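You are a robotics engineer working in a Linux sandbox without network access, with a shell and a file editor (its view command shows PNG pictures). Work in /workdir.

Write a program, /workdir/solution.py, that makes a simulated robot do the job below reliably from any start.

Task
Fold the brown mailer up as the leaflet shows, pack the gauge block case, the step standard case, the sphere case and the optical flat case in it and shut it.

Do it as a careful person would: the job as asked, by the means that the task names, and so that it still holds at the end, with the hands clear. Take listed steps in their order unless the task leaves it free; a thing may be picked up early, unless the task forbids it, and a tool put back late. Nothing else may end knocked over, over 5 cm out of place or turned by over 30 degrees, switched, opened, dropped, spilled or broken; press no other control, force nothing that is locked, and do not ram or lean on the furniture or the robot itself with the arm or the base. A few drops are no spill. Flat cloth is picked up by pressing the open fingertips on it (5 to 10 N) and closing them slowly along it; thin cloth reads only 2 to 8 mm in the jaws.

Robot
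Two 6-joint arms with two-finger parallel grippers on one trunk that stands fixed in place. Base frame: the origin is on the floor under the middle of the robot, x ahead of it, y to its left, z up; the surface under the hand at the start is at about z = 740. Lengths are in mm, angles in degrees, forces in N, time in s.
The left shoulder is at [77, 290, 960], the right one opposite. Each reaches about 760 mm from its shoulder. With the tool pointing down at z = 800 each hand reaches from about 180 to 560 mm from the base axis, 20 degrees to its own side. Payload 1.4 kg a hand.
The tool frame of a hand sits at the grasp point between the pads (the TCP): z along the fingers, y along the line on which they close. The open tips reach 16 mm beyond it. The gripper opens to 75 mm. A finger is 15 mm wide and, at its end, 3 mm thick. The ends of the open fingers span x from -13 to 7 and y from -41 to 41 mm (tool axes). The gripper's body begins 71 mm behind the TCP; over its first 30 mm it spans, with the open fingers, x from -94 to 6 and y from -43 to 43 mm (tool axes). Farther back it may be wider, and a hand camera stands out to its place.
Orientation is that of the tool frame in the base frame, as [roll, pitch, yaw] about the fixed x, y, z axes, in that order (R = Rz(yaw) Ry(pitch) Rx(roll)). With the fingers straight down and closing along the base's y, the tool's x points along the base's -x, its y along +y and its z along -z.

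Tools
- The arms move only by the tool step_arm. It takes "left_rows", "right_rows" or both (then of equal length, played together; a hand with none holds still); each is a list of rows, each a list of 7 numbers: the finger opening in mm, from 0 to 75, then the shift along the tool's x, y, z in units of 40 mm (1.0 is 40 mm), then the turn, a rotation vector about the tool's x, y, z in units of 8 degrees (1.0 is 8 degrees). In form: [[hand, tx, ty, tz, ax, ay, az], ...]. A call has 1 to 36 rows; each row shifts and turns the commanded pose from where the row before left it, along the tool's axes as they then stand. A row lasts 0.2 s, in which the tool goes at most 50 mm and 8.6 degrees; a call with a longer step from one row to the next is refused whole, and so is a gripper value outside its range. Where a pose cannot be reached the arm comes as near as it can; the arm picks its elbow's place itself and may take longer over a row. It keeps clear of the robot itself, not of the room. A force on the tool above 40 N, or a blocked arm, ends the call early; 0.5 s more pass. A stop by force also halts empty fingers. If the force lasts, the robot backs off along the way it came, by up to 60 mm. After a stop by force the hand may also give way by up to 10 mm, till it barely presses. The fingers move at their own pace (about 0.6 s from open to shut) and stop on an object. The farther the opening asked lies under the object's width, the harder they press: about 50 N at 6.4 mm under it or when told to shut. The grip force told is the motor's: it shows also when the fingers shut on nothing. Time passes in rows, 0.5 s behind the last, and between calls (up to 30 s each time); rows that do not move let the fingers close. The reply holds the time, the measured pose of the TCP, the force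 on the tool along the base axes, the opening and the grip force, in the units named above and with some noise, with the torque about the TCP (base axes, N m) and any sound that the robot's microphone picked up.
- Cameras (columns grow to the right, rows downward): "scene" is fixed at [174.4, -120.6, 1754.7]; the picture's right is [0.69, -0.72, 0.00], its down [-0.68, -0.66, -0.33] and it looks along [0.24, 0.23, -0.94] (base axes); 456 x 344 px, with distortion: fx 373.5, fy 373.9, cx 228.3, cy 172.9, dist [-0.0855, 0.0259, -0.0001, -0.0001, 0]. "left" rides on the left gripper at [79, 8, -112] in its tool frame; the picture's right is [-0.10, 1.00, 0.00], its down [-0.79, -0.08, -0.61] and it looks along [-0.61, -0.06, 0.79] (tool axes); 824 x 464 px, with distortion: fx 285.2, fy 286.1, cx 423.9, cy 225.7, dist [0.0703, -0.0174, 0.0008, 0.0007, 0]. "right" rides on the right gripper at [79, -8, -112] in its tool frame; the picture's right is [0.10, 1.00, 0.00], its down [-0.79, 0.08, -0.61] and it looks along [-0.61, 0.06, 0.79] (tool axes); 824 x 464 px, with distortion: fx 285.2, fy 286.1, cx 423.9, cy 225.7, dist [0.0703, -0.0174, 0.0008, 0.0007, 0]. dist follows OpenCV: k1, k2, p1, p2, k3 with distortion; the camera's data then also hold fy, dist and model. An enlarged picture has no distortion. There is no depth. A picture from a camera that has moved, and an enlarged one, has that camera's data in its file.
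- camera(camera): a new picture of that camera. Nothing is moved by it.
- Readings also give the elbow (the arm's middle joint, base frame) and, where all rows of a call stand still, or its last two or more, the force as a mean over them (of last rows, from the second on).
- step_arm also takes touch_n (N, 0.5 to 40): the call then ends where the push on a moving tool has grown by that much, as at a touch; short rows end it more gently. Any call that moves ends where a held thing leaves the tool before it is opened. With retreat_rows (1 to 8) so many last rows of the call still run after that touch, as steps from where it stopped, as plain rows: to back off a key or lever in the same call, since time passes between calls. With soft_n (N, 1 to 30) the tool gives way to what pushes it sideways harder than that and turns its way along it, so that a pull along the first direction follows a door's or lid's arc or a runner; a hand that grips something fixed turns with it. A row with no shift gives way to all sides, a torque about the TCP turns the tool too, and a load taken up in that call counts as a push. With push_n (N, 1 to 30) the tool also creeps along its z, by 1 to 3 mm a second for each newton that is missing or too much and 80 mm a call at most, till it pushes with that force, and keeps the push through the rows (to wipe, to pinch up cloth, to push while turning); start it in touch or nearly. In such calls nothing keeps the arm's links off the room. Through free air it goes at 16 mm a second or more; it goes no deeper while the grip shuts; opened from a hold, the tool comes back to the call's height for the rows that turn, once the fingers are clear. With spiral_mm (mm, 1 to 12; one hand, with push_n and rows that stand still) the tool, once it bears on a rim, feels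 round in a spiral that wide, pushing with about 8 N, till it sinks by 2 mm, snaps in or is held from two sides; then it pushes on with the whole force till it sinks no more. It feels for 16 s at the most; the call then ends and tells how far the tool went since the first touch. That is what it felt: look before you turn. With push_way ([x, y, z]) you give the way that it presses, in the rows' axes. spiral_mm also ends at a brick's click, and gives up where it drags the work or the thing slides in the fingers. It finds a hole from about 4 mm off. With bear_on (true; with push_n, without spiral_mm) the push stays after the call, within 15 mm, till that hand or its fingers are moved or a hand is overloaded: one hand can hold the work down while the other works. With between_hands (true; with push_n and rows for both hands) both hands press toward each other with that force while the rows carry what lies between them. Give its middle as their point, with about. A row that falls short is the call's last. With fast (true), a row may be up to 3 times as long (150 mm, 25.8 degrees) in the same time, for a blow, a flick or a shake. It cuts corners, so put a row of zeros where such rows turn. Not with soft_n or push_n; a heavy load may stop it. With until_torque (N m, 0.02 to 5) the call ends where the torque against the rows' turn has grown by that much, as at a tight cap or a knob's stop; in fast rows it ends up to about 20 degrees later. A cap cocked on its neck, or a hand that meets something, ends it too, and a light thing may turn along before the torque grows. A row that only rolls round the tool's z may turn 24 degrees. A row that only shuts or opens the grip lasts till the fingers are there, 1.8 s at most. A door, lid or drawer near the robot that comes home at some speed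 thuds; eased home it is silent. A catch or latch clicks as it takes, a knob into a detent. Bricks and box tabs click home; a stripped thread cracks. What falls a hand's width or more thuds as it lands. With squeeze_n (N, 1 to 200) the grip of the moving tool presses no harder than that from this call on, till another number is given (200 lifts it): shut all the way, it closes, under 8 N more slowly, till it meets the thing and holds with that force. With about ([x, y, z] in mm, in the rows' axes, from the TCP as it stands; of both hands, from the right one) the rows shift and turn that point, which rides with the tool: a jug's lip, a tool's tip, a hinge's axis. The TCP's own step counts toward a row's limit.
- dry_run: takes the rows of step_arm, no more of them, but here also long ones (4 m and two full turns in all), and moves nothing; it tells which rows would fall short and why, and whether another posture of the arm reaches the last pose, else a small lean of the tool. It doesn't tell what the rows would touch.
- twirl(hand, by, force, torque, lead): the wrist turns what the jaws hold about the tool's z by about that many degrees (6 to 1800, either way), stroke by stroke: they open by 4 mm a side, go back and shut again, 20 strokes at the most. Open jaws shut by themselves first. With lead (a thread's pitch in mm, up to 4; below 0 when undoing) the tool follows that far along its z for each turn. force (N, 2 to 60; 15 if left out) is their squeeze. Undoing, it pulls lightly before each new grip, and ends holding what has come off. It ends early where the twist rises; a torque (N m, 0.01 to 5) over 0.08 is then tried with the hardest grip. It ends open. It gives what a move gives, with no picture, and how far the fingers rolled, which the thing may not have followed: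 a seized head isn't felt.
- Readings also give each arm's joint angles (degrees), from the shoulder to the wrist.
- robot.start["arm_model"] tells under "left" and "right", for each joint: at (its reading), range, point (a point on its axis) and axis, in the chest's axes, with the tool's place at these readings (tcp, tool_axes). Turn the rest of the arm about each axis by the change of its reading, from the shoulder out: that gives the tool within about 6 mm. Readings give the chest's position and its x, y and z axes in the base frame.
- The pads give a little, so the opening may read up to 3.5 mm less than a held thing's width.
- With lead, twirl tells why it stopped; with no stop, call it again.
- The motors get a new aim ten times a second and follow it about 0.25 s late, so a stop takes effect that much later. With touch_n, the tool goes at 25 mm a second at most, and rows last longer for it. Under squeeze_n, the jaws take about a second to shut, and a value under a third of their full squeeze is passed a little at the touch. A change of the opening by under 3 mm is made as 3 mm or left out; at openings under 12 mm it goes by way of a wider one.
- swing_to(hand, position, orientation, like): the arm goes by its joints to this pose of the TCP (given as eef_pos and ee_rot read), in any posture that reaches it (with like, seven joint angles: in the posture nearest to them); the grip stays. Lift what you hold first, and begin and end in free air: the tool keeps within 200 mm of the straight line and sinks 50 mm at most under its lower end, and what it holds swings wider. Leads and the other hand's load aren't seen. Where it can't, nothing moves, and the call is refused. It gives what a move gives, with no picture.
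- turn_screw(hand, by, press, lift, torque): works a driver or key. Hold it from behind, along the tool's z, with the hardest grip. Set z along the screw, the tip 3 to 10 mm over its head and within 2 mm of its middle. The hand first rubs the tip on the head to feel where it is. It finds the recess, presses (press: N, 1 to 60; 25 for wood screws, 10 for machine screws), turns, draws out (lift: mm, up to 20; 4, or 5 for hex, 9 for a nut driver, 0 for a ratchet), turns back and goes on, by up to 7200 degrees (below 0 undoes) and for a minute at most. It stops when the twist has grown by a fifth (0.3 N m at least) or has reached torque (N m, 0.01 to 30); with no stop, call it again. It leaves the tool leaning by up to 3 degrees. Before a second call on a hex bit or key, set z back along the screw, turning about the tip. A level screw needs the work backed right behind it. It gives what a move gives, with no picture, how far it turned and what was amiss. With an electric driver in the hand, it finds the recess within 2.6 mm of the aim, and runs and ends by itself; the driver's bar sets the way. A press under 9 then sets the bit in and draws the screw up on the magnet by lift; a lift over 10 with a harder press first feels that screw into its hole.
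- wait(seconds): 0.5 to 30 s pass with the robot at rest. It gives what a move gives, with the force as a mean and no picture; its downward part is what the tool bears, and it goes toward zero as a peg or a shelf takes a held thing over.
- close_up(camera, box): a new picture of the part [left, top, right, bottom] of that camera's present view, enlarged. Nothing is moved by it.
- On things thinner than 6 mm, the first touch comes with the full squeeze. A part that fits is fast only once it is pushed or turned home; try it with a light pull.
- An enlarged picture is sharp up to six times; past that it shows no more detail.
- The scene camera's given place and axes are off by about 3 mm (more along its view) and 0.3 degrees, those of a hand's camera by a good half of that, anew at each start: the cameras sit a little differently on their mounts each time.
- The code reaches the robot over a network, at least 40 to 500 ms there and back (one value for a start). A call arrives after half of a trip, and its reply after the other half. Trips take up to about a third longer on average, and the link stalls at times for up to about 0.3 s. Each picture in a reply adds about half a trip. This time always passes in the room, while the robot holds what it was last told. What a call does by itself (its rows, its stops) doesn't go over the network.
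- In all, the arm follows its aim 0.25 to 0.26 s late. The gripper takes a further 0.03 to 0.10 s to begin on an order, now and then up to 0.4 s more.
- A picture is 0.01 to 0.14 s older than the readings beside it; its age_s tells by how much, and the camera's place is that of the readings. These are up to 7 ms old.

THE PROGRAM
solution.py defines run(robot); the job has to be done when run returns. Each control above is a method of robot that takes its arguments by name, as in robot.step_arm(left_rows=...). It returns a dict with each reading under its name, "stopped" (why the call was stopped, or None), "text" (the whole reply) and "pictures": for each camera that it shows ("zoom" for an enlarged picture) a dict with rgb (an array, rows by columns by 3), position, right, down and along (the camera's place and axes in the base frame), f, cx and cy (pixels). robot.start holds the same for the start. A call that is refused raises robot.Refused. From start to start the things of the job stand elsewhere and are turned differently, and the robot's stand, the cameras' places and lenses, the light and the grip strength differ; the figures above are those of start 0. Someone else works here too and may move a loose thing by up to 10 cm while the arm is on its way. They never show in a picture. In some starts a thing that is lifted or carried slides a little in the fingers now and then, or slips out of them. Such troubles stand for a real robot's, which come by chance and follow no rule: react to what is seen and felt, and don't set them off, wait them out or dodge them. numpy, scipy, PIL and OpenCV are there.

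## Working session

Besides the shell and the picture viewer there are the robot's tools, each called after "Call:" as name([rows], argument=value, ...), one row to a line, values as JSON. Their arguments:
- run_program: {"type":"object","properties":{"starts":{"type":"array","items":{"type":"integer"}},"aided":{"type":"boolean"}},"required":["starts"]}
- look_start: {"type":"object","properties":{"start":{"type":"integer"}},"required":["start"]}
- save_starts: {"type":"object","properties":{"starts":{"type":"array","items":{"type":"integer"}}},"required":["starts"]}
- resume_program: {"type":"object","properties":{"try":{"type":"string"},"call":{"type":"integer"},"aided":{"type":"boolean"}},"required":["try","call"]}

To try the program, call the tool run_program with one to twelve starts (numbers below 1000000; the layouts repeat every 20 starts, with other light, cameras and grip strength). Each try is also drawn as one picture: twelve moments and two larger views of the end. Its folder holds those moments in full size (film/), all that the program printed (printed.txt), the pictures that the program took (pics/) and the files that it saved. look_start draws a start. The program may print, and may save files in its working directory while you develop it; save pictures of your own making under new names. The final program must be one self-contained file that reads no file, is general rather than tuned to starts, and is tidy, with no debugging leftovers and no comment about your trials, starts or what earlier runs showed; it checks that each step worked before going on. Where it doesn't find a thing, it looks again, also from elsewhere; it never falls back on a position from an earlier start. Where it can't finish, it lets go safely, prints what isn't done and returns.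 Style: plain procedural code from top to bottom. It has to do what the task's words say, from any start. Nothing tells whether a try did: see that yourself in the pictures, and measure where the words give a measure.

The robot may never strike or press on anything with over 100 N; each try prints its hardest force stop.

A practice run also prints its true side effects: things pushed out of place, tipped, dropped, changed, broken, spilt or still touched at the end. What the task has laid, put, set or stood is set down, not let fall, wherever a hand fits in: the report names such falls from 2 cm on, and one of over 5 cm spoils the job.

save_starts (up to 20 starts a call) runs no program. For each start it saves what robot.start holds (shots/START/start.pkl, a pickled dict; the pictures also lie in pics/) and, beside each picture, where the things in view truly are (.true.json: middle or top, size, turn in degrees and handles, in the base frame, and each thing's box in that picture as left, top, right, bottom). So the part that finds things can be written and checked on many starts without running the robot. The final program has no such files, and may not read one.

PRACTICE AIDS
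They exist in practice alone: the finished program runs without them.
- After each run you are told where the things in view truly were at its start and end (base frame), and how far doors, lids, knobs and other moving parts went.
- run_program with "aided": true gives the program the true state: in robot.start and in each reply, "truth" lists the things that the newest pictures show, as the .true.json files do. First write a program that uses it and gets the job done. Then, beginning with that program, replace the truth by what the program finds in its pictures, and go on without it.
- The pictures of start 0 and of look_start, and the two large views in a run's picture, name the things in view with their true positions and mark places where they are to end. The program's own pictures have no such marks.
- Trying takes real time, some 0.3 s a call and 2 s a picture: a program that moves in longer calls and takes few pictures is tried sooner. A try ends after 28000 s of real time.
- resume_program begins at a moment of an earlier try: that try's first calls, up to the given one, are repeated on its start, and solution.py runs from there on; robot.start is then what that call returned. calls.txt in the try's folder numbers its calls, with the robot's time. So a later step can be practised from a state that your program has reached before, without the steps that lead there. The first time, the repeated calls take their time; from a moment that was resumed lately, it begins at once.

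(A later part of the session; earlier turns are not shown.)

```bash
cd /workdir; cat dev/p2.py
```

```text
# ---------------------------------------------------------------- the mailer's shape

THICK = 3.0
CARGO = np.array([(u, v, w) for u in (-45, 50) for v in (-65, 65) for w in (3, 27)])     # where the cases come to lie
LABEL = np.array([(u, v, 0) for u in (126, 202) for v in (-60, 60)])                     # white, on the lid's outer face


def both_sides(half):
    return half + [(u, -v) for u, v in half[::-1]]


def make_panels():
    """For each panel: its parent, a point of its crease, the way out from the crease and its outline in the blank."""
    panels = {
        'floor': (None, (0, 0), (1, 0), both_sides([(-54, 88.2), (54, 88.2)])),
        'front': ('floor', (-54, 0), (-1, 0),
                  both_sides([(-100.3, 0.1), (-102.3, 6.3), (-106, 9.8), (-111.1, 11.2), (-111.1, 85), (-54, 85)])),
        'back': ('floor', (54, 0), (1, 0), both_sides([(54, 85), (112.2, 85)])),
        'lid': ('back', (112, 0), (1, 0), both_sides([(112.2, 77.3), (216.7, 77.3)])),
        'tuck': ('lid', (216.5, 0), (1, 0),
                 both_sides([(216.7, 72), (246, 72), (254.4, 70.3), (261.7, 65.4), (266.3, 58.4), (268.1, 50)]))}
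    ear = [(57.3, 85), (57.3, 129.9), (61.3, 134), (93.4, 134), (107.5, 109.5), (109.2, 85)]
    paired = {
        'front ear': ('front', 85, [(-u, v) for u, v in ear]),
        'back ear': ('back', 85, ear),
        'outer': ('floor', 88.2, [(-53.8, 88.2), (-55.1, 95), (-55, 146.3), (55, 146.3), (55.1, 95), (53.8, 88.2)]),
        'top': ('outer', 146.3, [(-51, 146.3), (-50.5, 153), (50.5, 153), (51, 146.3)]),
        'inner': ('top', 153, [(-50.5, 153), (-47.7, 208), (-39, 208), (-36.6, 210.6), (-19.8, 210.6), (-17.3, 208),
                               (17.3, 208), (19.8, 210.6), (36.6, 210.6), (39, 208), (47.7, 208), (50.5, 153)]),
        'wing': ('lid', 77, [(115.1, 77.3), (115.9, 84.5), (119.5, 92.7), (125.3, 100.5), (134.4, 109.2),
                             (147.5, 118.6), (159, 125.3), (192.5, 125.3), (209.9, 77.3)])}
    for side, s in SIGN.items():
        for name, (parent, v, outline) in paired.items():
            panels[side + ' ' + name] = (parent if parent in panels else side + ' ' + parent, (0, s * v), (0, s),
                                         [(a, s * b) for a, b in outline])
    return panels


def make_rim():
    """Points along the rim of every panel but for its own crease: their places, the rim's direction and the panel's number."""
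    places, ways, owners = [], [], []
    for k, (parent, crease, out, outline) in enumerate(PANELS.values()):
        corners = np.array(outline, float)
        for a, b in zip(corners, np.roll(corners, -1, 0)):
            count = 0 if parent and ((a + b) / 2 - crease) @ out < 1 else int(np.linalg.norm(b - a) / 5)
            for s in (np.arange(count) + 0.5) / max(count, 1):
                places.append([*(a + (b - a) * s), 0])
                ways.append([*unit(b - a), 0])
                owners.append(k)
    return np.array(places), np.array(ways), np.array(owners)


def make_outline(name):
    corners = np.array(PANELS[name][3], float)
    return np.vstack([np.linspace(a, b, max(1, int(np.linalg.norm(b - a) / 15)), endpoint=False)
                      for a, b in zip(corners, np.roll(corners, -1, 0))])


PANELS = make_panels()
NAMES = list(PANELS)
RIM, RIM_WAY, RIM_OWNER = make_rim()
OUTLINES = [make_outline(name) for name in NAMES]
OUTLINE = np.vstack([np.c_[outline, np.full(len(outline), THICK / 2)] for outline in OUTLINES])
OUTLINE_OWNER = np.repeat(np.arange(len(NAMES)), [len(outline) for outline in OUTLINES])


def panel_frames(angles):
    """Where each panel's flat coordinates go, in the mailer's frame, at these crease angles."""
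    frames = {'floor': np.eye(4)}
    for name in NAMES[1:]:
        parent, crease, out, _ = PANELS[name]
        R, c = turn((out[1], -out[0], 0), angles.get(name, 0.0)), np.array([*crease, THICK / 2])
        frames[name] = frames[parent] @ pose(c - R @ c, R)
    return frames


# ---------------------------------------------------------------- pictures

def camera_pose(picture):
    U, _, V = np.linalg.svd(np.array([picture['right'], picture['down'], picture['along']], float).T)
    return pose(picture['position'], U @ V)


def to_pixels(picture, X):
    """Pixels of points given in the camera's frame."""
    depth = np.maximum(X[..., 2], 1e-3)
    x, y = X[..., 0] / depth, X[..., 1] / depth
    if 'dist' in picture:
        k1, k2, p1, p2, _ = picture['dist']
        r2 = np.minimum(x * x + y * y, 3.5)
        g = 1 + k1 * r2 + k2 * r2 * r2
        x, y = x * g + 2 * p1 * x * y + p2 * (r2 + 2 * x * x), y * g + p1 * (r2 + 2 * y * y) + 2 * p2 * x * y
    return np.clip(np.stack([picture['f'] * x + picture['cx'], picture.get('fy', picture['f']) * y + picture['cy']], -1),
                   -5000, 5000)


def sample(image, pixels):
    return cv2.remap(image, pixels[..., 0].astype(np.float32), pixels[..., 1].astype(np.float32), cv2.INTER_LINEAR,
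                     borderMode=cv2.BORDER_REPLICATE)


def fill_hull(image, pixels, value=1):
    cv2.fillConvexPoly(image, cv2.convexHull(np.round(pixels * 8).astype(np.int32)), value, shift=3)


def hand_shape(opening):
    """The corners of the two fingers and of the gripper's body, in the tool's frame."""
    finger = ((-6, 16, 3), (-22, -8, 8), (-52, -35, 18), (-90, -62, 27))
    fingers = [[(x, s * (opening / 2 + y), z) for far, z, thick in finger for x in (far, 6) for y in (0, thick)] for s in (1, -1)]
    return fingers + [[(x, y, z) for x in (-94, 10) for y in (-54, 54) for z in (-60, -100)]]


def make_view(camera, picture, C, hidden):
    """A picture with its camera's pose and its colours, taken against those of the table top."""
    image = cv2.GaussianBlur(picture['rgb'].astype(np.float32), (0, 0), 0.8) + 2
    logs = np.log(image)
    warm, green, light = logs[..., 0] - logs[..., 2], logs[..., 1] - (logs[..., 0] + logs[..., 2]) / 2, image.mean(2)
    if camera not in job.tints:
        bright = light > 0.6 * np.percentile(light, 85)
        table = bright & (warm < np.percentile(warm[bright], 8) + 0.1)
        job.tints[camera] = [np.median(colour[table]) for colour in (warm, green, light)]
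    warm, green, light = warm - job.tints[camera][0], green - job.tints[camera][1], light / job.tints[camera][2] * ~hidden
    card = (warm > 0.47) & (np.abs(green) < 0.14) & (light > 0.15)
    bare = (warm < 0.4) & (light > 0.5)
    evidence = cv2.resize(card.astype(np.float32) - bare, None, fx=0.25, fy=0.25, interpolation=cv2.INTER_AREA)
    return SimpleNamespace(picture=picture, C=C, warm=warm, green=green, light=light, card=card, bare=bare, evidence=evidence)


def look(camera):
    picture = job.robot.camera(camera=camera)['pictures'][camera]
    hidden = np.zeros(picture['rgb'].shape[:2], np.uint8)
    if camera == 'scene':
        return make_view(camera, picture, camera_pose(picture), hidden > 0)
    mount = invert(read_pose(job.reply, camera)) @ camera_pose(picture) @ job.arms[camera].seat
    for part in hand_shape(job.reply[camera + '_opening']):
        fill_hull(hidden, to_pixels(picture, carry(invert(mount), part)))
    view = make_view(camera, picture, where(camera) @ mount, cv2.dilate(hidden, np.ones((9, 9), np.uint8)) > 0)
    view.mount = mount
    return view


def climb(score, start, steps, halvings):
    """Searches from start for the highest score, in ever smaller steps along each axis."""
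    x, best = np.array(start, float), score(np.array(start, float))
    for scale in 0.5 ** np.arange(halvings + 1):
        for _ in range(8):
            before = best
            for step in np.vstack([np.diag(steps), -np.diag(steps)]) * scale:
                value = score(x + step)
                if value > best:
                    x, best = x + step, value
            if best == before:
                break
    return x, best


# ---------------------------------------------------------------- finding the mailer

def silhouette(picture, frames):
    """The rim points on the mailer's outline, for panel frames in the camera's frame: their flat places, panels,
    pixels and outward normals."""
    rows, columns = picture['rgb'].shape[:2]
    mask = np.zeros((rows, columns), np.uint8)
    for T, outline in zip(frames, OUTLINES):
        for w in (0, THICK / 2, THICK):
            X = carry(T, np.c_[outline, np.full(len(outline), w)])
            if (X[:, 2] > 10).sum() > 2:
                cv2.fillPoly(mask, [np.round(to_pixels(picture, X[X[:, 2] > 10]) * 8).astype(np.int32)], 1, shift=3)
    middle = RIM + [0, 0, THICK / 2]
    X = placed(frames, middle, RIM_OWNER)
    pixels = to_pixels(picture, X)
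    along = to_pixels(picture, placed(frames, middle + RIM_WAY, RIM_OWNER)) - pixels
    size = np.linalg.norm(along, axis=1)
    normals = np.c_[along[:, 1], -along[:, 0]] / np.maximum(size, 1e-6)[:, None]
    ok = ((X[:, 2] > 30) & (np.hypot(X[:, 0], X[:, 1]) < 1.7 * X[:, 2]) & (pixels > 5).all(1)
          & (pixels < [columns - 6, rows - 6]).all(1) & (size > 0.25 * picture['f'] / np.maximum(X[:, 2], 1)))
    rise = ((to_pixels(picture, placed(frames, RIM + [0, 0, THICK], RIM_OWNER)) - pixels) * normals).sum(1)
    ahead, behind = [sample(mask, (pixels + s * (np.abs(rise) + 2.5)[:, None] * normals)[None])[0] for s in (1, -1)]
    ok &= ahead != behind
    outward = np.where(ahead < behind, 1, -1)
    places = np.c_[RIM[:, :2], np.where(rise * outward > 0, THICK, 0)]
    return (places[ok], RIM_OWNER[ok], to_pixels(picture, placed(frames, places, RIM_OWNER))[ok],
            (normals * outward[:, None])[ok])


def placed(frames, places, owners):
    return np.einsum('nij,nj->ni', frames[owners, :3, :3], places) + frames[owners, :3, 3]


def find_edges(view, pixels, normals, reach):
    """How far along each normal the card gives way to a lit background, and whether it does."""
    s = np.arange(-reach - 3, reach + 3.01, 0.5)
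    line = pixels[:, None] + s[None, :, None] * normals[:, None]
    warm, light, green = sample(view.warm, line), sample(view.light, line), sample(view.green, line)
    inside, outside, slope, s = warm[:, :-12], warm[:, 12:], warm[:, 4:-8] - warm[:, 8:-4], s[6:-6]
    ok = (inside > 0.4) & (outside < 0.4) & (inside - outside > 0.25) & (light[:, 12:] > 0.45) & (green[:, :-12] > -0.14)
    k = np.clip(np.argmax(np.where(ok, slope * (1 - 0.4 * np.abs(s) / reach), -1), 1), 1, len(s) - 2)
    i = np.arange(len(pixels))
    a, b, c = slope[i, k - 1], slope[i, k], slope[i, k + 1]
    return s[k] + 0.5 * np.clip(0.5 * (a - c) / np.minimum(a - 2 * b + c, -1e-4), -1, 1), ok[i, k] & (b > 0.13)


def frames_of(M, angles):
    return M @ np.array(list(panel_frames(angles).values()))


def align(views, frames_at, start, spread, reaches):
    """Lays the outline on the card's edges. frames_at gives the panels' frames in each camera for a set of numbers,
    which are expected within spread of zero. Gives the numbers, how sure each is and the edges' misses."""
    x, doubt, misses = np.array(start, float), np.array(spread, float), np.zeros(0)
    for reach in reaches:
        edges = []
        for view, frames in zip(views, frames_at(x)):
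            places, owners, pixels, normals = silhouette(view.picture, frames)
            off, ok = find_edges(view, pixels, normals, reach) if len(pixels) else (np.zeros(0), np.zeros(0, bool))
            edges.append((places[ok], owners[ok], normals[ok], ((pixels * normals).sum(1) + off)[ok]))

        def misses_at(x):
            return np.concatenate([(to_pixels(view.picture, placed(frames, places, owners)) * normals).sum(1) - goal
                                   for view, frames, (places, owners, normals, goal) in zip(views, frames_at(x), edges)])

        misses = misses_at(x)
        J = np.array([misses_at(x + d) - misses for d in np.eye(len(x)) * 0.01]).T / 0.01
        for _ in range(4):
            weight = 1 / (1 + (misses * 4 / reach) ** 2) / (0.4 + reach / 8) ** 2
            covariance = np.linalg.inv(J.T @ (J * weight[:, None]) + np.diag(np.power(spread, -2.0)))
            step = -covariance @ (J.T @ (weight * misses) + x / np.square(spread))
            x, misses, doubt = x + step, misses + J @ step, np.sqrt(np.diag(covariance))
    return x, doubt, misses


def covered(view, frames):
    """The part of a view's evidence that the mailer covers: with its card (1) or its label (2)."""
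    frames = invert(view.C) @ frames
    pixels, lid = to_pixels(view.picture, placed(frames, OUTLINE, OUTLINE_OWNER)), frames[NAMES.index('lid')]
    mask = np.zeros(view.evidence.shape, np.uint8)
    for outline in np.split(np.round((pixels - 1.5) * 2).astype(np.int32), np.cumsum([len(o) for o in OUTLINES[:-1]])):
        cv2.fillPoly(mask, [outline], 1, shift=3)
    if invert(lid)[2, 3] < 0:
        fill_hull(mask, (to_pixels(view.picture, carry(lid, LABEL)) - 1.5) / 4, 2)
    return mask


def agreement(views, M, angles):
    frames = frames_of(M, angles)
    return sum(view.evidence[covered(view, frames) == 1].sum() for view in views)


def near_table(view):
    """The part of a view's evidence that shows the table on this side of the leaflet, whose drawings are brown too."""
    rows, columns = np.indices(view.evidence.shape) * 4
    rays = np.dstack([columns - view.picture['cx'], rows - view.picture['cy'], 0 * rows + view.picture['f']]) @ view.C[:3, :3].T
    return rays[..., 0] * (view.C[2, 3] - TABLE) < rays[..., 2] * (view.C[0, 3] - 630)


def disagreement(views):
    """The share of the mailer, as it is believed to be, that the views contradict."""
    frames, wrong, seen = frames_of(job.M, job.angles), 0, 1
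    for view in views:
        mask, spot = covered(view, frames), np.ones((3, 3), np.uint8)
        core, around = cv2.erode(mask % 2, spot), (cv2.dilate(mask, spot, iterations=6) > 0) & (cv2.dilate(mask, spot) == 0)
        if 'left outer' in job.locked:
            fill_hull(core, (to_pixels(view.picture, carry(invert(view.C) @ job.M, CARGO)) - 1.5) / 4, 0)
        inside = view.evidence[core > 0]
        wrong += (inside < -0.5).sum() + (view.evidence[around & near_table(view)] > 0.9).sum()
        seen += (inside > 0.5).sum()
    return wrong / seen if seen > 100 else 1.0


def moved(M, x):
    return M @ pose([x[0], x[1], 0], turn(UP, x[2]))


def search_mailer(views, reach, turns):
    """Tries places all round the one where the mailer was expected, and takes the best."""
    def score(x):
        return agreement(views, moved(job.M, x), job.angles)

    steps = np.arange(-reach, reach + 1, 40)
    tries = sorted(((u, v, yaw) for u in steps for v in steps for yaw in range(-turns, turns + 1, 20)), key=score)
    job.M = moved(job.M, max((climb(score, x, (16, 16, 8), 3) for x in tries[-4:]), key=lambda found: found[1])[0])


def fit_mailer(views, loose):
    """Fits the mailer's pose and creases to the views. The loose creases may be far from their expected angles."""
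    loose = [name for name in loose if name not in job.locked]
    names = [name for name in dict.fromkeys([*loose, *job.angles]) if name not in job.locked]
    expected = np.array([job.angles.get(name, 0.0) for name in names])
    spread = np.r_[30, 30, 15, [30 if name in loose else 4 for name in names], np.full(2 * len(views), 0.12)]
    count = 3 + len(names)

    def state(x):
        return moved(job.M, x), {**job.locked, **dict(zip(names, expected + x[3:]))}

    def score(x):
        return agreement(views, *state(x)) - 2 * np.square(x / spread[:len(x)]).sum()

    def frames_at(x):
        frames = frames_of(*state(x[:count]))
        return [invert(nudge(view.C, np.r_[0, 0, 0, tilt, 0])) @ frames for view, tilt in zip(views, x[count:].reshape(-1, 2))]

    x = np.zeros(count)
    for _ in range(2):
        x[:3] = climb(lambda shift: score(np.r_[shift, x[3:]]), x[:3], (8, 8, 4), 2)[0]
        for k in range(3, 3 + len(loose)):
            x[k] = max(np.arange(-10, 106, 5) - expected[k - 3], key=lambda a: score(np.r_[x[:k], a, x[k + 1:]]))
    x, doubt, _ = align(views, frames_at, np.r_[x, np.zeros(2 * len(views))], spread, (10, 6, 4, 3))
    job.M, job.angles = state(x[:count])
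    job.doubt = dict(zip(names, doubt[3:]))


def glance(hand):
    """Corrects the mailer's pose by a picture from where the hand is. Tells whether it lies where it was thought to."""
    view = look(hand)
    x = align([view], lambda x: [invert(view.C) @ frames_of(moved(job.M, x), job.angles)], np.zeros(3), (2, 2, 0.4), (10, 6, 4))[0]
    job.M = moved(job.M, x)
    return disagreement([view]) < 0.1


# ---------------------------------------------------------------- calibration

def place_camera(view):
    """The camera's pose as the outline of the flat blank shows it, or None."""
    frames = frames_of(job.M, {})
    _, _, pixels, normals = silhouette(view.picture, invert(view.C) @ frames)
    if len(pixels) < 60:
        return None
    steps = np.arange(-48, 49, 3.0)
    shifts = np.stack(np.meshgrid(steps, steps), -1).reshape(-1, 1, 2)
    card, bare = [cv2.GaussianBlur(mask.astype(np.float32), (0, 0), 3) for mask in (view.card, view.bare)]
    score = (sample(card, pixels - 6 * normals + shifts) * sample(bare, pixels + 6 * normals + shifts)).sum(1)
    dx, dy = np.degrees(shifts[np.argmax(score), 0] / view.picture['f']) * 0.85
    x, _, misses = align([view], lambda x: [invert(nudge(view.C, x)) @ frames], (0, 0, 0, dy, -dx, 0),
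                         (20, 20, 20, 5, 5, 5), (16, 12, 8, 6, 4, 3))
    good = np.abs(misses) < 1
    return nudge(view.C, x) if good.sum() > 70 and good.mean() > 0.75 else None


def camera_shift(views):
    """How the camera sits off its told place, from where the tip of the shut fingers shows in these views."""
    tip = carry(invert(views[0].mount), (6, 0, 16))
    expected = to_pixels(views[0].picture, tip)
    grid = np.stack(np.meshgrid(np.arange(-120, 121), np.arange(-100, 161)), -1) / 8 + expected
    grey = np.percentile([sample(view.picture['rgb'].mean(2).astype(np.float32), grid) for view in views], 70, axis=0)
    dark = grey < (np.median(grey[:20]) + np.percentile(grey[-40:], 10)) / 2
    top = np.argmax(dark.sum(1) > 24)
    off = np.array([grid[top + 24:top + 80][dark[top + 24:top + 80]][:, 0].mean(), grid[top, 0, 1]]) - expected
    return pose(np.r_[-off * tip[2] / views[0].picture['f'], 0]) if np.abs(off).max() < 9 else np.eye(4)


def parked(hand):
    return pose([300, SIGN[hand] * 300, 985], attitude())


def fit_errors(arm):
    """Fits the arm's errors to the poses that its camera saw. Gives each view's miss in mm."""
    torques = [weight_torques(arm, q) for q, _ in arm.views]

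    def misses(x):
        errors = USUAL_ERRORS + x * ERROR_SPREAD
        offs = [invert(true_pose(arm, q, errors, t)) @ T for (q, T), t in zip(arm.views, torques)]
        return np.concatenate([np.r_[D[:3, 3] / 0.7, cv2.Rodrigues(D[:3, :3])[0].ravel() * 400] for D in offs] + [x * 0.5])

    found = least_squares(misses, (arm.errors - USUAL_ERRORS) / ERROR_SPREAD, loss='soft_l1', f_scale=2.0, max_nfev=30,
                          diff_step=1e-3)
    arm.errors = USUAL_ERRORS + found.x * ERROR_SPREAD
    arm.aim = true_pose(arm, arm.q)
    return np.linalg.norm(found.fun[:-len(found.x)].reshape(-1, 6)[:, :3], axis=1) * 0.7


def calibrate(hand):
    """Looks at the flat blank from the postures that the job uses, and learns where the hand truly is."""
    arm, s = job.arms[hand], SIGN[hand]
    arm.views, arm.grip, views = [], 0, []
    stops = [(-20, 110, 170, 0, 10, 0), (-60, 170, 90, 10, 0, -20), (0, 170, 80, -60, 10, 0), (10, 150, 120, -85, 40, 10),
             (70, 120, 100, -100, 25, 0), (130, 60, 130, -70, 10, 15), (40, 0, 90, -30, 0, 20), (-30, -40, 110, -10, 25, -15),
             (-80, 10, 80, 20, 20, 0), (-60, 60, 70, -80, 30, -15), (0, 90, 70, -90, 0, 15), (20, 220, 195, -15, 5, 0)]
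    for u, v, w, yaw, pitch, roll in stops:
        T = pose(job.M[:3, 3]) @ tool_at([u, s * v, w], attitude(s * yaw, pitch, s * roll))
        if ease(hand, T) < 3:
            continue
        move({hand: [T, T]}, step=40)
        views.append(look(hand))
        C = place_camera(views[-1])
        if C is not None:
            arm.views.append((joints_now(hand), C @ invert(views[-1].mount)))
            if len(arm.views) == 1:
                fit_errors(arm)
    move({hand: parked(hand)}, step=40)
    if len(arm.views) < 5:
        return False
    shift, mount = camera_shift(views), views[0].mount
    arm.seat = arm.seat @ shift
    arm.views = [(q, T @ mount @ invert(mount @ shift)) for q, T in arm.views]
    return np.sort(fit_errors(arm))[-2] < 2.5


def find_blank(known=False):
    """Finds the flat blank and calibrates both arms on it. It has to lie still from the first picture to the last."""
    for _ in range(4):
        move({hand: [parked(hand)] * 2 for hand in HANDS}, step=40)
        if not known:
            job.M = on_table(400, 0, 0)
            views = [look(camera) for camera in (*HANDS, 'scene')]
            search_mailer(views, 200, 60)
            fit_mailer(views[2:], ())
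        if all(calibrate(hand) for hand in HANDS):
            before = job.M
            move({'left': [parked('left')] * 2})
            fit_mailer([look('left')], ())
            if apart(before, job.M)[0] < 6 and apart(before, job.M)[1] < 1.5:
                job.M = before
                return
        known = False
    raise Unfinished('the flat mailer was not found')
```

```bash
cd /workdir; cat dev/p3.py; sed -n 1,270p dev/p4.py
```

```text
# ---------------------------------------------------------------- finding the cases

CASE_WIDTH = 36.0
CASES = {   # in the order of packing: the size, the hand that packs it, its place in the mailer and the tool's pitch there
    'step standard case': SimpleNamespace(length=50.0, height=18.0, hand='left', u=25, v=27, pitch=40),
    'sphere case': SimpleNamespace(length=36.0, height=24.0, hand='right', u=25, v=-33, pitch=40),
    'gauge block case': SimpleNamespace(length=58.0, height=20.0, hand='left', u=-17, v=27, pitch=20),
    'optical flat case': SimpleNamespace(length=42.0, height=18.0, hand='right', u=-17, v=-36, pitch=20)}
CELL = 5.0
MAP_X, MAP_Y = np.meshgrid(np.arange(100, 850, CELL), np.arange(-700, 700, CELL), indexing='ij')


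def case_corners(name):
    """The frame of a case lies under its middle, with y along its length."""
    case = CASES[name]
    return np.array([(x * CASE_WIDTH / 2, y * case.length / 2, z) for z in (0, case.height) for x in (-1, 1) for y in (-1, 1)])


def case_colours(view, name):
    """Where a view shows the colour of a case, and where it shows the white of a label."""
    warm, green, light = view.warm, view.green, view.light
    white = (warm > 0.09) & (warm < 0.47) & (np.abs(green) < 0.15) & (light > 0.25)
    own = {'gauge block case': (green < -0.15) & (warm > -0.2), 'step standard case': (warm < -0.38) & (green < 0.25),
           'sphere case': green > 0.2 - 0.1 * np.minimum(warm, 0), 'optical flat case': white}[name]
    return own & (light > 0.1), white


def fit_case(view, name, pose_at, starts, steps):
    """Lays a case's outline on its colour, from each of the starts. Gives its pose and how well it fits, up to 1."""
    own, white = case_colours(view, name)
    corners, inward = case_corners(name), invert(view.C)
    middle = carry(inward @ pose_at(starts[0]), corners.mean(0))
    zoom, centre = middle[2] / view.picture['f'] * 1.4, to_pixels(view.picture, middle)
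    grid = (np.stack(np.meshgrid(np.arange(200), np.arange(200)), -1) - 100) / zoom + centre
    inside = ((grid > 0) & (grid < own.shape[::-1])).all(-1)
    own, white, other, ground = [sample(mask.astype(np.float32), grid) * inside for mask in (
        own, white, ~own & ~white & (view.light > 0), view.card | (view.warm < 0.09) & (np.abs(view.green) < 0.14) & (view.light > 0.3))]

    def cover(x, points):
        mask = np.zeros((200, 200), np.uint8)
        fill_hull(mask, (to_pixels(view.picture, carry(inward @ pose_at(x), points)) - centre) * zoom + 100)
        return mask

    evidence, label = own - other, corners[4:] * (0.55, 0.55, 1)
    x, _ = max((climb(lambda x: cv2.mean(evidence * cover(x, corners) + (white - 1) * cover(x, label))[0], x, steps, 4)
                for x in starts), key=lambda found: found[1])
    body = cover(x, corners)
    around = cv2.dilate(body, np.ones((17, 17), np.uint8)) - cv2.dilate(body, np.ones((5, 5), np.uint8))
    filled = cv2.morphologyEx(np.maximum(own, white), cv2.MORPH_CLOSE, np.ones((7, 7), np.uint8))
    light = sample(view.light, grid)
    ink, paper = np.percentile(light[cover(x, label) > 0], (10, 80)) if cover(x, label).any() and around.any() else (0, 0)
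    if paper == 0:
        return pose_at(x), 0
    return pose_at(x), min(cv2.mean(filled, body)[0], cv2.mean(own, body)[0] / 0.4, cv2.mean(white, cover(x, label))[0] ** 2,
                           cv2.mean(ground, around)[0] + 0.3, 1 - cv2.mean(own, around)[0], 4.5 * (1 - ink / paper),
                           paper / max(np.percentile(light[around > 0], 70), 0.1) - 0.42)


def spot_case(view, name):
    """The poses at which a view may show a case, each with how well it fits."""
    own = cv2.morphologyEx(case_colours(view, name)[0].astype(np.uint8), cv2.MORPH_OPEN, np.ones((3, 3), np.uint8))
    _, _, stats, centres = cv2.connectedComponentsWithStats(cv2.morphologyEx(own, cv2.MORPH_CLOSE, np.ones((5, 5), np.uint8)))
    found, picture = [], view.picture
    lens = np.array([[picture['f'], 0, picture['cx']], [0, picture['fy'], picture['cy']], [0, 0, 1]])
    for area, centre in zip(stats[1:, 4], centres[1:]):
        ray = view.C[:3, :3] @ np.r_[cv2.undistortPoints(centre[None], lens, np.array(picture['dist'], float)).ravel(), 1]
        depth = (TABLE + CASES[name].height / 2 - view.C[2, 3]) / min(ray[2], -0.01)
        x, y, _ = view.C[:3, 3] + depth * ray
        if 150 < x < 800 and abs(y) < 600 and unit(ray)[2] < -0.5 and 400 < area * (depth / picture['f']) ** 2 < 6000:
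            found.append(fit_case(view, name, lambda p: on_table(*p), [(x, y, yaw) for yaw in (0, 45, 90, 135)], (4, 4, 12)))
    return found


def bare_table(view):
    """The cells of the map that a view shows as bare table top."""
    X = carry(invert(view.C), np.stack([MAP_X, MAP_Y, np.full_like(MAP_X, TABLE)], -1))
    pixels = to_pixels(view.picture, X)
    contrast = cv2.morphologyEx(np.log(view.light + 0.05), cv2.MORPH_GRADIENT, np.ones((5, 5)))
    table = (view.warm > -0.2) & (view.warm < 0.08) & (np.abs(view.green) < 0.08) & (view.light > 0.55) & (contrast < 0.12)
    inside = (np.hypot(X[..., 0], X[..., 1]) < 1.7 * X[..., 2]) & ((pixels > 0) & (pixels < table.shape[::-1])).all(-1)
    return inside & (sample(table.astype(np.float32), pixels) > 0.5)


# ---------------------------------------------------------------- working on the mailer

TIP, HEEL = (0, 0, 16), (5, 0, 16)
# Where the mailer has to lie for the arms to start a wall and to swing it over, and for all the rest.
WALL_PLACES = {'back': [on_table(345, -22, 2)] * 2, 'front': [on_table(440, -40, -1), on_table(432, -48, 8)]}
BOX_PLACE = on_table(408, 0, 0)


def cs(degrees):
    return np.cos(np.radians(degrees)), np.sin(np.radians(degrees))


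def angle_of(crease):
    return job.angles.get(crease, 0.0)


def at(hand, place, yaw=0, pitch=0, roll=0, point=TIP, force=None):
    """A stop in the mailer's frame. It is told as for the left hand, and mirrored for the right one."""
    s = SIGN[hand]
    mirror = np.array([1.0, s, 1.0])
    T = job.M @ tool_at(place * mirror, attitude(s * yaw, pitch, s * roll), point * mirror)
    return T if force is None else (T, job.M[:3, :3] @ (force * mirror), point * mirror)


def shifted(T, by):
    return pose(T[:3, 3] + by, T[:3, :3])


def ready(hand):
    return at(hand, (-40, 200, 130), -70, 20)


def lookout(hand):
    return tool_at([job.M[0, 3] - 30, job.M[1, 3] + SIGN[hand] * 215, TABLE + 205], attitude(-15 * SIGN[hand], 5))


def lift(*hands, by=100):
    """Takes the load off the hands and raises them."""
    aims = {hand: job.arms[hand].aim for hand in hands}
    move({hand: [T, shifted(T, by * UP)] for hand, T in aims.items()})


def withdraw(hand, opening, by):
    """Opens a hand and draws it back along its fingers."""
    set_grip(hand, opening, squeeze_n=200)
    T = job.arms[hand].aim
    move({hand: shifted(T, -by * T[:3, 2])})


def survey(*loose, hands=HANDS):
    """Looks at the mailer from the sides, and fits its pose and its creases. The loose ones were just worked on."""
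    for hand in hands:
        job.arms[hand].grip = 0
    for attempt, offset in enumerate(((0, 0, 0), (-30, 0, 15), (20, 0, 30))):
        move({hand: [shifted(lookout(hand), offset)] * 2 for hand in hands}, step=40)
        for hand in hands:
            resync(hand)
        views, expected = [look(hand) for hand in hands], (job.M, job.angles)
        fit_mailer(views, loose)
        if disagreement(views) > 0.06:
            job.M, job.angles = expected
            search_mailer(views, 120, 40)
            fit_mailer(views, loose if attempt == 0 else tuple(dict.fromkeys([*loose, *job.angles])))
        if disagreement(views) < 0.06 + 0.02 * attempt:
            return views
        job.M, job.angles = expected
    raise Unfinished('the mailer was lost from sight, or is out of shape')


def miss_of(hand, stop):
    T, _, point = stop
    return carry(T, point) - carry(where(hand), point)


def bear(hand, stop):
    """Makes a hand the one that holds the mailer, at this stop. Tells whether it has stayed there."""
    job.hold = stop
    for _ in range(3):
        if np.linalg.norm(miss_of(hand, stop)) > 14 or move({hand: stop}, step=12):
            break
    return np.linalg.norm(miss_of(hand, stop)) < 9


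def hold(hand, u, v, yaw=-80, pitch=25, roll=0, force=20, brace=0):
    """Pins the card to the table with the fingertips."""
    move({hand: [at(hand, (u, v, w), yaw, pitch, roll, HEEL) for w in (100, 30, 14)]})
    settle(hand, within=2)
    move({hand: [at(hand, (u, v, 3), yaw, pitch, roll, HEEL, (0, 0, -f)) for f in (0, 2)]}, step=3)
    bear(hand, at(hand, (u, v, 3), yaw, pitch, roll, HEEL, (0, -brace, -force)))


def work(hand, way, step=8, **options):
    """Moves one hand while the other holds the mailer. Card that slips in the fingers ends the call and takes the load
    off both hands: then the hold is renewed and the hand goes on."""
    for _ in range(5):
        if move({hand: way}, step, **options):
            return
        if 'left the tool' not in job.reply['stopped'] or not bear(OTHER[hand], job.hold):
            break
    raise Upset


def hold_floor(hand, force, brace=0):
    job.arms[hand].grip = 0
    hold(hand, -14, 33, 0, 27, -15, force, brace)


def grip_wall(hand):
    """Holds the box by one of its side walls, leaning clear of the tuck flap once that is folded."""
    def spot(w, force=None):
        return at(hand, (-27, 85, w), 0, 35 if angle_of('tuck') < 20 else 43, 0, HEEL, force)

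    job.arms[hand].grip = 36
    move({hand: [spot(130), spot(75), spot(42)]})
    set_grip(hand, 0, squeeze_n=200)
    bear(hand, spot(42, (0, 0, -12)))


def let_go_wall(hand):
    move({hand: job.arms[hand].aim})
    set_grip(hand, 36)
    lift(hand)


def drag(goal):
    """Slides the mailer toward a pose on the table, with the fingertips on its flat side flaps."""
    ways = {}
    for hand in HANDS:
        seats = [(u, v, yaw, at(hand, (u, v, 3), yaw, 22, 0, HEEL)) for u in (0, 12)
                 for v, yaw in ((180, -110), (180, -90), (178, -60), (172, -30))]
        room, u, v, yaw = max((min(ease(hand, T), ease(hand, goal @ invert(job.M) @ T)) - u / 3 - 3 * (yaw < -90), u, v, yaw)
                              for u, v, yaw, T in seats)
        if room > 0 and flap_end(hand)[0] > 190:
            job.arms[hand].grip = 70
            hold(hand, u, v, yaw, 22, force=10)
            stops = [blend(job.M, goal, s) @ invert(job.M) @ job.hold[0] for s in (0, 0.25, 0.5, 0.75, 1, 1, 1)]
            pull = 3 * unit((stops[-1] - stops[0])[:3, 3] + 1e-6) + SIGN[hand] * job.M[:3, 1] / 2
            ways[hand] = [(T, pull - 10 * UP, HEEL) for T in stops] + [(stops[-1], -10 * UP, HEEL)]
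    if ways:
        move(ways, step=15)
        job.M = blend(job.M, goal, 0.9)
        lift(*ways)


def shove(goal):
    """Slides the box to a pose on the table, by its right wall."""
    grip_wall('right')
    move({'right': [blend(job.M, goal, s) @ invert(job.M) @ job.hold[0] for s in (0, 0.5, 1, 1)]}, step=15)
    job.M = goal
    let_go_wall('right')


def bring_to(goal, slack=0):
    """Slides the mailer to where the arms can work on it."""
    for attempt in range(6):
        far, turned = apart(job.M, goal)
        if far < 9 + attempt + slack and turned < 2.5 + (attempt + slack) / 4:
            return
        if 'right outer' in job.locked:
            shove(goal)
        else:
            drag(blend(job.M, goal, 1 + min(0.12, 10 / far)))
        survey()
    if apart(job.M, goal)[0] > 25 + slack:
        raise Unfinished('the mailer does not slide')


def pry(hand, u, edge, crease, angles, pitch=0, firm=5, bending=1):
    """Pushes the outer pad against the card's edge and lifts it by friction, round a crease that runs along u."""
    def spot(v, w, force=None, roll=-10):
        return at(hand, (u, v, w), 0, pitch * (1 + min(w, 40) / 50), roll, (pitch / 5, 37.5, 16), force)

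    job.arms[hand].grip = 75
    move({hand: [spot(edge + 12, 120), spot(edge + 8, 45), spot(edge + 8, 45)]})
    if not glance(hand):
        return False
    move({hand: [spot(edge + 6, 25), spot(edge + 6, 10)]})
    settle(hand)
    move({hand: [spot(edge + 6, 0), spot(edge + 6, 0, (0, 0, -4))]}, step=3)
    way = [spot(edge, 0, (0, -f, -4)) for f in (2, 4, 6, 8, 8, 8)]
    for angle in angles:
        (c, s), push = cs(angle), np.interp(angle, (15, 40), (firm, 5))
        way.append(spot(crease + (edge - crease) * c, (edge - crease) * s,
                        (0, -push * c - bending * s, bending * c - push * s), np.interp(angle, (55, 80), (-10, -25))))
    move({hand: way})
    job.robot.wait(seconds=5)
    return True


# ---------------------------------------------------------------- the front and the back wall

def on_ear(wall, angle, ear, slant, camera, press=None, off=0):
    """The stop at which the left fingers lie in the plane of a wall's left ear, slanted toward the wall's crease.
    The camera is on the crease's side (1) or on the far side (-1)."""
    out, (c, s) = PANELS[wall][2][0], cs(slant)
    x, z = camera * np.array([-out * c, s, 0]), np.array([-out * s, -c, 0])
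    radius = 35 if slant * camera > 0 else 25
    frame = job.M @ panel_frames({wall: angle, f'left {wall} ear': ear})[f'left {wall} ear']
    T = frame @ tool_at((out * (54 + radius), 110 + off, THICK / 2), np.c_[x, np.cross(z, x), z])
    return T if press is None else (T, -press * UP, carry(invert(T) @ job.M, (out * 50, 80, 0)))


def beside(T, v, w):
    return shifted(T, job.M[:3, :3] @ (0, v, w))


def grip_ear(way):
    """Slips the open fingers over an ear along a way and takes it by its faces. Tells whether it is in the jaws."""
    job.arms['left'].grip = 36
    move({'left': [blend(beside(way[0], 5, 60), ready('left'), 0.25), way[0]]})
    settle('left')
    move({'left': [*way[1:], way[-1]]}, step=10)
    set_grip('left', 0, squeeze_n=200)
    return job.reply['left_opening'] > 1.2


def let_go_ear():
    T = job.arms['left'].aim
    move({'left': T})
    set_grip('left', 30)
    move({'left': [beside(T, 40, 8), blend(beside(T, 60, 70), ready('left'), 0.25), ready('left')]})


def start_wall(wall):
    """Pries the left ear of a flat wall up, and lifts the wall by it so far that it stays off the table."""
    out, ear = PANELS[wall][2][0], f'left {wall} ear'
    low, swung = ((0, 1), 54) if wall == 'back' else ((30, -1), 62)
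    job.arms['right'].grip = 0
    hold('right', out * 77, 70)
    if angle_of(ear) < 14:
        if not pry('left', out * 77, 134, 85, (5, 10, 15, 22, 30, 40, 50, 55)):
            lift(*HANDS)
            return
        move({'left': at('left', (out * 77, 150, 60), 0, 0, -10, (0, 37.5, 16))})
    gripped = grip_ear([beside(on_ear(wall, 0, 52, *low), v, w) for v, w in ((45, 5), (38, -3), (6, -3), (0, 1))])
    lift('right')
    move({'right': ready('right')}, step=40)
    if gripped:
        move({'left': [on_ear(wall, angle, 52, *low, 5) for angle in (0, 10, 20, 30, 40, 50, swung, swung)]})
        job.robot.wait(seconds=10)
        move({'left': [on_ear(wall, angle, 42, *low, 3) for angle in (45, 35, 30)]})
        job.angles.update({wall: 28, ear: 30})
    let_go_ear()


def swing_wall(wall):
    """Takes a wall by its left ear and folds it far over, so that it springs back to upright."""
    ear, rest = f'left {wall} ear', angle_of(wall)
    bent = 35 if rest < 45 else angle_of(ear)

    def swing(*angles):
        move({'left': [on_ear(wall, angle, np.interp(angle, (rest, 90, 150), (bent, 0, -14)), 28, 1,
                              np.interp(angle, (21, 150), (5, 8))) for angle in angles]})

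    move({hand: ready(hand) for hand in HANDS}, step=40)
    if grip_ear([on_ear(wall, rest, bent, 28, 1, off=off) for off in (42, 0)]):
        swing(rest, *[angle for angle in (45, 70) if angle > rest], 90, 110, 130, 143, 143)
        job.robot.wait(seconds=10)
        swing(130, 110, 100, 92)
        job.angles.update({wall: 76, ear: 0})
    let_go_ear()


def raise_wall(wall):
    for _ in range(7):
        if angle_of(wall) > 66:
            return
        started = angle_of(wall) > 14
```

```bash
cd /workdir; sed -n 271,510p dev/p4.py
```

```text
        bring_to(WALL_PLACES[wall][int(started)])
        (swing_wall if started else start_wall)(wall)
        survey(wall, f'left {wall} ear')
    raise Unfinished(f'the {wall} wall does not stand')


# ---------------------------------------------------------------- the ears

def behind_ear(hand, wall, ear, push=True):
    """The stop at which the fingertips bear on the outer face of an ear."""
    out = PANELS[wall][2][0]
    frame = panel_frames({wall: 82, f'left {wall} ear': ear})[f'left {wall} ear']
    radius, height, pitch, roll = [np.interp(ear, (0, 45, 90, 160), values) for values in
                                   ((40, 38, 35, 34), (31, 26, 18, 14), (52, 49, 46, 45), (18, 22, 22, 22))]
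    force = frame[:3, 2] * (0.4 + ear / 200) if push else None
    return at(hand, carry(frame, (out * (54 + height), 85 + radius, -3.5)), -90, pitch, out * roll, TIP, force)


def fold_ear(hand, wall):
    job.arms[hand].grip = 0
    first = shifted(behind_ear(hand, wall, 0, False), job.M[:3, 0] * PANELS[wall][2][0] * 23)
    side = job.M[:3, 1] * SIGN[hand]
    move({hand: [blend(shifted(first, 50 * side + 70 * UP), ready(hand), 0.25), shifted(first, 30 * side + 8 * UP), first]})
    move({hand: [behind_ear(hand, wall, ear) for ear in (0, 22, 45, 67, 90, 110, 130, 155, 155)]}, step=15)
    job.robot.wait(seconds=10)
    move({hand: [behind_ear(hand, wall, ear, ear > 120) for ear in (150, 130, 110, 90, 70)]}, step=20)
    move({hand: shifted(job.arms[hand].aim, 50 * side + 70 * UP)})
    job.angles[f'{hand} {wall} ear'] = 88


def nudge_front(hand):
    """Pushes the front wall upright from outside."""
    def spot(u, w, force=None):
        return at(hand, (u, 65, w), -60, 35, 5, TIP, force)

    job.arms[hand].grip = 0
    move({hand: [spot(-95, 110), spot(-90, 38)]})
    move({hand: [spot(-70, 38, (0.5, 0, 0)), spot(-61, 38, (1.5, 0, 0)), spot(-61, 38, (1.5, 0, 0))]}, step=10)
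    move({hand: [spot(-90, 38), spot(-95, 110)]})


def nudge_back(hand):
    """Pulls the back wall upright by the lid's far end."""
    def spot(u, v, w=183):
        return at(hand, (u, v, w), -90, 55)

    lean = 54 + 185 / np.tan(np.radians(angle_of('back')))
    job.arms[hand].grip = 75
    move({hand: [spot(lean - 20, 170, 200), spot(lean, 110), spot(lean, 50)]})
    move({hand: [spot(-15, 50), spot(-15, 50)]}, step=20)
    move({hand: [spot(62, 50), spot(62, 110), spot(30, 170, 200)]})


def ears_out(hand):
    """The walls whose ear on a hand's side is plainly not folded in."""
    return [wall for wall in ('front', 'back') if angle_of(f'{hand} {wall} ear') + 2 * job.doubt.get(f'{hand} {wall} ear', 0) < 68]


def fold_ears():
    for hand in HANDS:
        for _ in range(3):
            walls = ears_out(hand)
            if walls:
                bring_to(BOX_PLACE)
                hold_floor(OTHER[hand], 14)
                move({hand: ready(hand)}, step=40)
                for wall in walls:
                    fold_ear(hand, wall)
                lift(OTHER[hand])
                survey('front', 'back', *[f'{hand} {wall} ear' for wall in walls])
        if ears_out(hand):
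            raise Unfinished(f'an ear on the {hand} does not stay in')


def square_walls(hand):
    """Sets the front and the back wall upright where they lean, so that the ears lie low enough for the side flaps."""
    for _ in range(3):
        leaning = [nudge for wall, nudge in (('back', nudge_back), ('front', nudge_front)) if angle_of(wall) < 79.5]
        if not leaning:
            return
        hold_floor(OTHER[hand], 14)
        for nudge_wall in leaning:
            move({hand: ready(hand)}, step=40)
            nudge_wall(hand)
        lift(OTHER[hand])
        survey('front', 'back')


# ---------------------------------------------------------------- the side walls

LOCKED_SIDE = {'front ear': 90, 'back ear': 90, 'outer': 90, 'top': 82, 'inner': 98}


def by_side(hand, v, w, roll, inward=0, down=0, finger=1, u=-18):
    """The stop at which the outer fingertip (1), the inner one (-1) or the point between them works on a side flap."""
    return at(hand, (u, v, w), 0, 26, roll, (4, finger * job.arms[hand].grip / 2, 16), (0, -inward, -down))


def round_side(hand, angle, radius, roll, along=0, finger=0):
    c, s = cs(angle)
    return by_side(hand, 88.2 + radius * c, 1.5 + radius * s, roll, along * s, -along * c, finger, -22)


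def side_creases(hand):
    return [f'{hand} {crease}' for crease in ('outer', 'top', 'inner')]


def pinches(hand):
    return 1.2 < job.reply[hand + '_opening'] < 6


def flap_end(hand):
    """How far out and how high the end of a side flap lies."""
    _, v, w = carry(panel_frames(job.angles)[hand + ' inner'], (0, SIGN[hand] * 208, 0))
    return abs(v), w


def catch_side(hand):
    """Pries a side flap up if it lies flat, slips a finger under it and pinches its end. Tells whether it is caught."""
    arm, flat = job.arms[hand], flap_end(hand)[1] < 14
    if flat:
        if not pry(hand, -8, 208, 150, (5, 10, 15, 22, 30, 40, 50, 60, 70, 80, 80), 15, 7.5, 2):
            return False
        move({hand: [by_side(hand, *s, u=-12) for s in ((170, 76, -25), (215, 58, -30), (230, 25, -40))]}, step=20)
    T, force, point = job.hold
    bear(OTHER[hand], (T, 0.8 * force, point))
    arm.grip = 50
    move({hand: [by_side(hand, 228, w, -58, u=-22) for w in ((8,) if flat else (120, 8))]})
    settle(hand)
    move({hand: by_side(hand, 185, 7, -58, u=-22)}, step=8)
    move({hand: [round_side(hand, angle, 98, roll, 0, 1) for angle, roll in ((12, -56), (26, -52))]}, step=12)
    for arm.grip in (14, 7, 0):
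        work(hand, [round_side(hand, 30, 96, -52)] * 3, 12, squeeze_n=200)
    return pinches(hand)


def crease_outer(hand):
    """Creases the outer wall by the pinched end of its flap."""
    work(hand, [round_side(hand, angle, 96, angle - 90, 2.5) for angle in (42, 60, 75, 85, 85)], 12)
    job.robot.wait(seconds=5)
    work(hand, [round_side(hand, angle, 96, angle - 87, along) for angle, along in ((65, 1.5), (50, 0), (50, 0))], 12)
    set_grip(hand, 75)
    job.angles[hand + ' outer'] = 48


def crease_top(hand):
    """Takes the flap by its root and creases the wall's top. Tells whether the flap stayed in the fingers."""
    arm, outer = job.arms[hand], angle_of(hand + ' outer')
    move({hand: round_side(hand, outer, 55, outer - 84)}, step=12)
    settle(hand)
    arm.grip = 0
    work(hand, [round_side(hand, outer, 55, outer - 84)] * 5, squeeze_n=200)
    if not pinches(hand):
        return False
    work(hand, [round_side(hand, 52, 55, -15, 1), round_side(hand, 50, 56, 0)], squeeze_n=25)
    work(hand, [round_side(hand, *s) for s in ((40, 57, 3, -1), (20, 58, 8, -3))])
    work(hand, [by_side(hand, *s, 0, 7, 0, -22) for s in ((146, 5, 12), (146.5, 4, 22), (146.5, 4, 22))], squeeze_n=200)
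    job.robot.wait(seconds=10)
    creased, arm.grip = pinches(hand), 25
    work(hand, [by_side(hand, *s, finger=0) for s in ((145.5, 6, 15), (140, 40, 5), (135, 115, 0))], 15)
    job.angles.update(zip(side_creases(hand), (20, 60, 5)))
    return creased


def crease_side(hand):
    """Creases a side flap so that it will roll into a square wall. Tells whether that worked."""
    outer = angle_of(hand + ' outer')
    if outer > 32:
        job.arms[hand].grip = 75
        move({hand: [shifted(round_side(hand, outer, 140, outer - 84), w * UP) for w in (40, 0)]})
    elif catch_side(hand):
        crease_outer(hand)
    else:
        return False
    return crease_top(hand)


def roll_side(hand):
    """The inner finger pushes the flap in and the outer one slips under the wall and stands it up. Together they roll the
    flap over the ears into the box. Tells whether the fingers got down."""
    arm = job.arms[hand]
    height = np.clip(max(flap_end(hand)[1] - 9, 18 + 58 * cs(angle_of(hand + ' outer'))[1]), 58, 76)
    arm.grip = height
    move({hand: [by_side(hand, *s, -1) for s in ((178, 110, -40, 0, 0), (162, height, -54, 0, 0), (120, height, -54, 1, 0),
                                                 (90, height + 3, -54, 1.5, 0.5))]}, step=15)
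    for v, w, roll, arm.grip, inward, down in (
            (116, 26, -53, 61, 2, 0.5), (103, 39, -45, 49, 2.5, 0.5), (89.7, 46, -40, 35, 2.5, 1),
            (89.7, 37, -36, 31, 2.5, 3), (89.7, 28, -20, 28, 2.5, 5), (89.7, 16, 0, 25, 2.5, 5)):
        work(hand, by_side(hand, v, w, roll, inward, down))
        if apart(where(hand), arm.aim)[0] > 19:
            return False
    return True


def lock_side(hand):
    """Pinches a rolled wall flat and presses its tabs into their slots, till they click."""
    def pinch(down, squeeze):
        work(hand, [by_side(hand, 84.8, 15, 0, 0, down, 0)] * 5, squeeze_n=squeeze)

    for squeeze, down in ((10, 20), (12, 24), (14, 28)):
        job.arms[hand].grip = 0
        pinch(0, 200)
        if not 6 < job.reply[hand + '_opening'] < 14:
            return
        for step in ((-7, 200), (0, 200), (0, squeeze), (down, squeeze), (0, squeeze)):
            pinch(*step)
        if job.heard.count('click') >= 2:
            return


def fold_side(hand):
    creases, job.heard, creased = side_creases(hand), '', False
    for attempt in range(7):
        bring_to(BOX_PLACE, 12 if attempt or job.locked else 0)
        square_walls(hand)
        hold_floor(OTHER[hand], 20, 3.5)
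        with suppress(Upset):
            creased = creased and angle_of(creases[1]) + angle_of(creases[2]) > 40 or crease_side(hand)
            if creased and roll_side(hand):
                job.angles.update(zip(creases, (90, 82, 98)))
                lock_side(hand)
        withdraw(hand, max(job.arms[hand].grip, 30), 62)
        lift(hand, by=50)
        lift(OTHER[hand])
        if 'click' in job.heard:
            job.angles.update(front=88, back=88)
            survey('back', creases[0])
            if angle_of(creases[0]) > 80:
                job.locked.update({f'{hand} {name}': angle for name, angle in LOCKED_SIDE.items()})
                return
        else:
            survey(*creases, 'front', 'back')
    raise Unfinished(f'the {hand} side wall did not lock')
```

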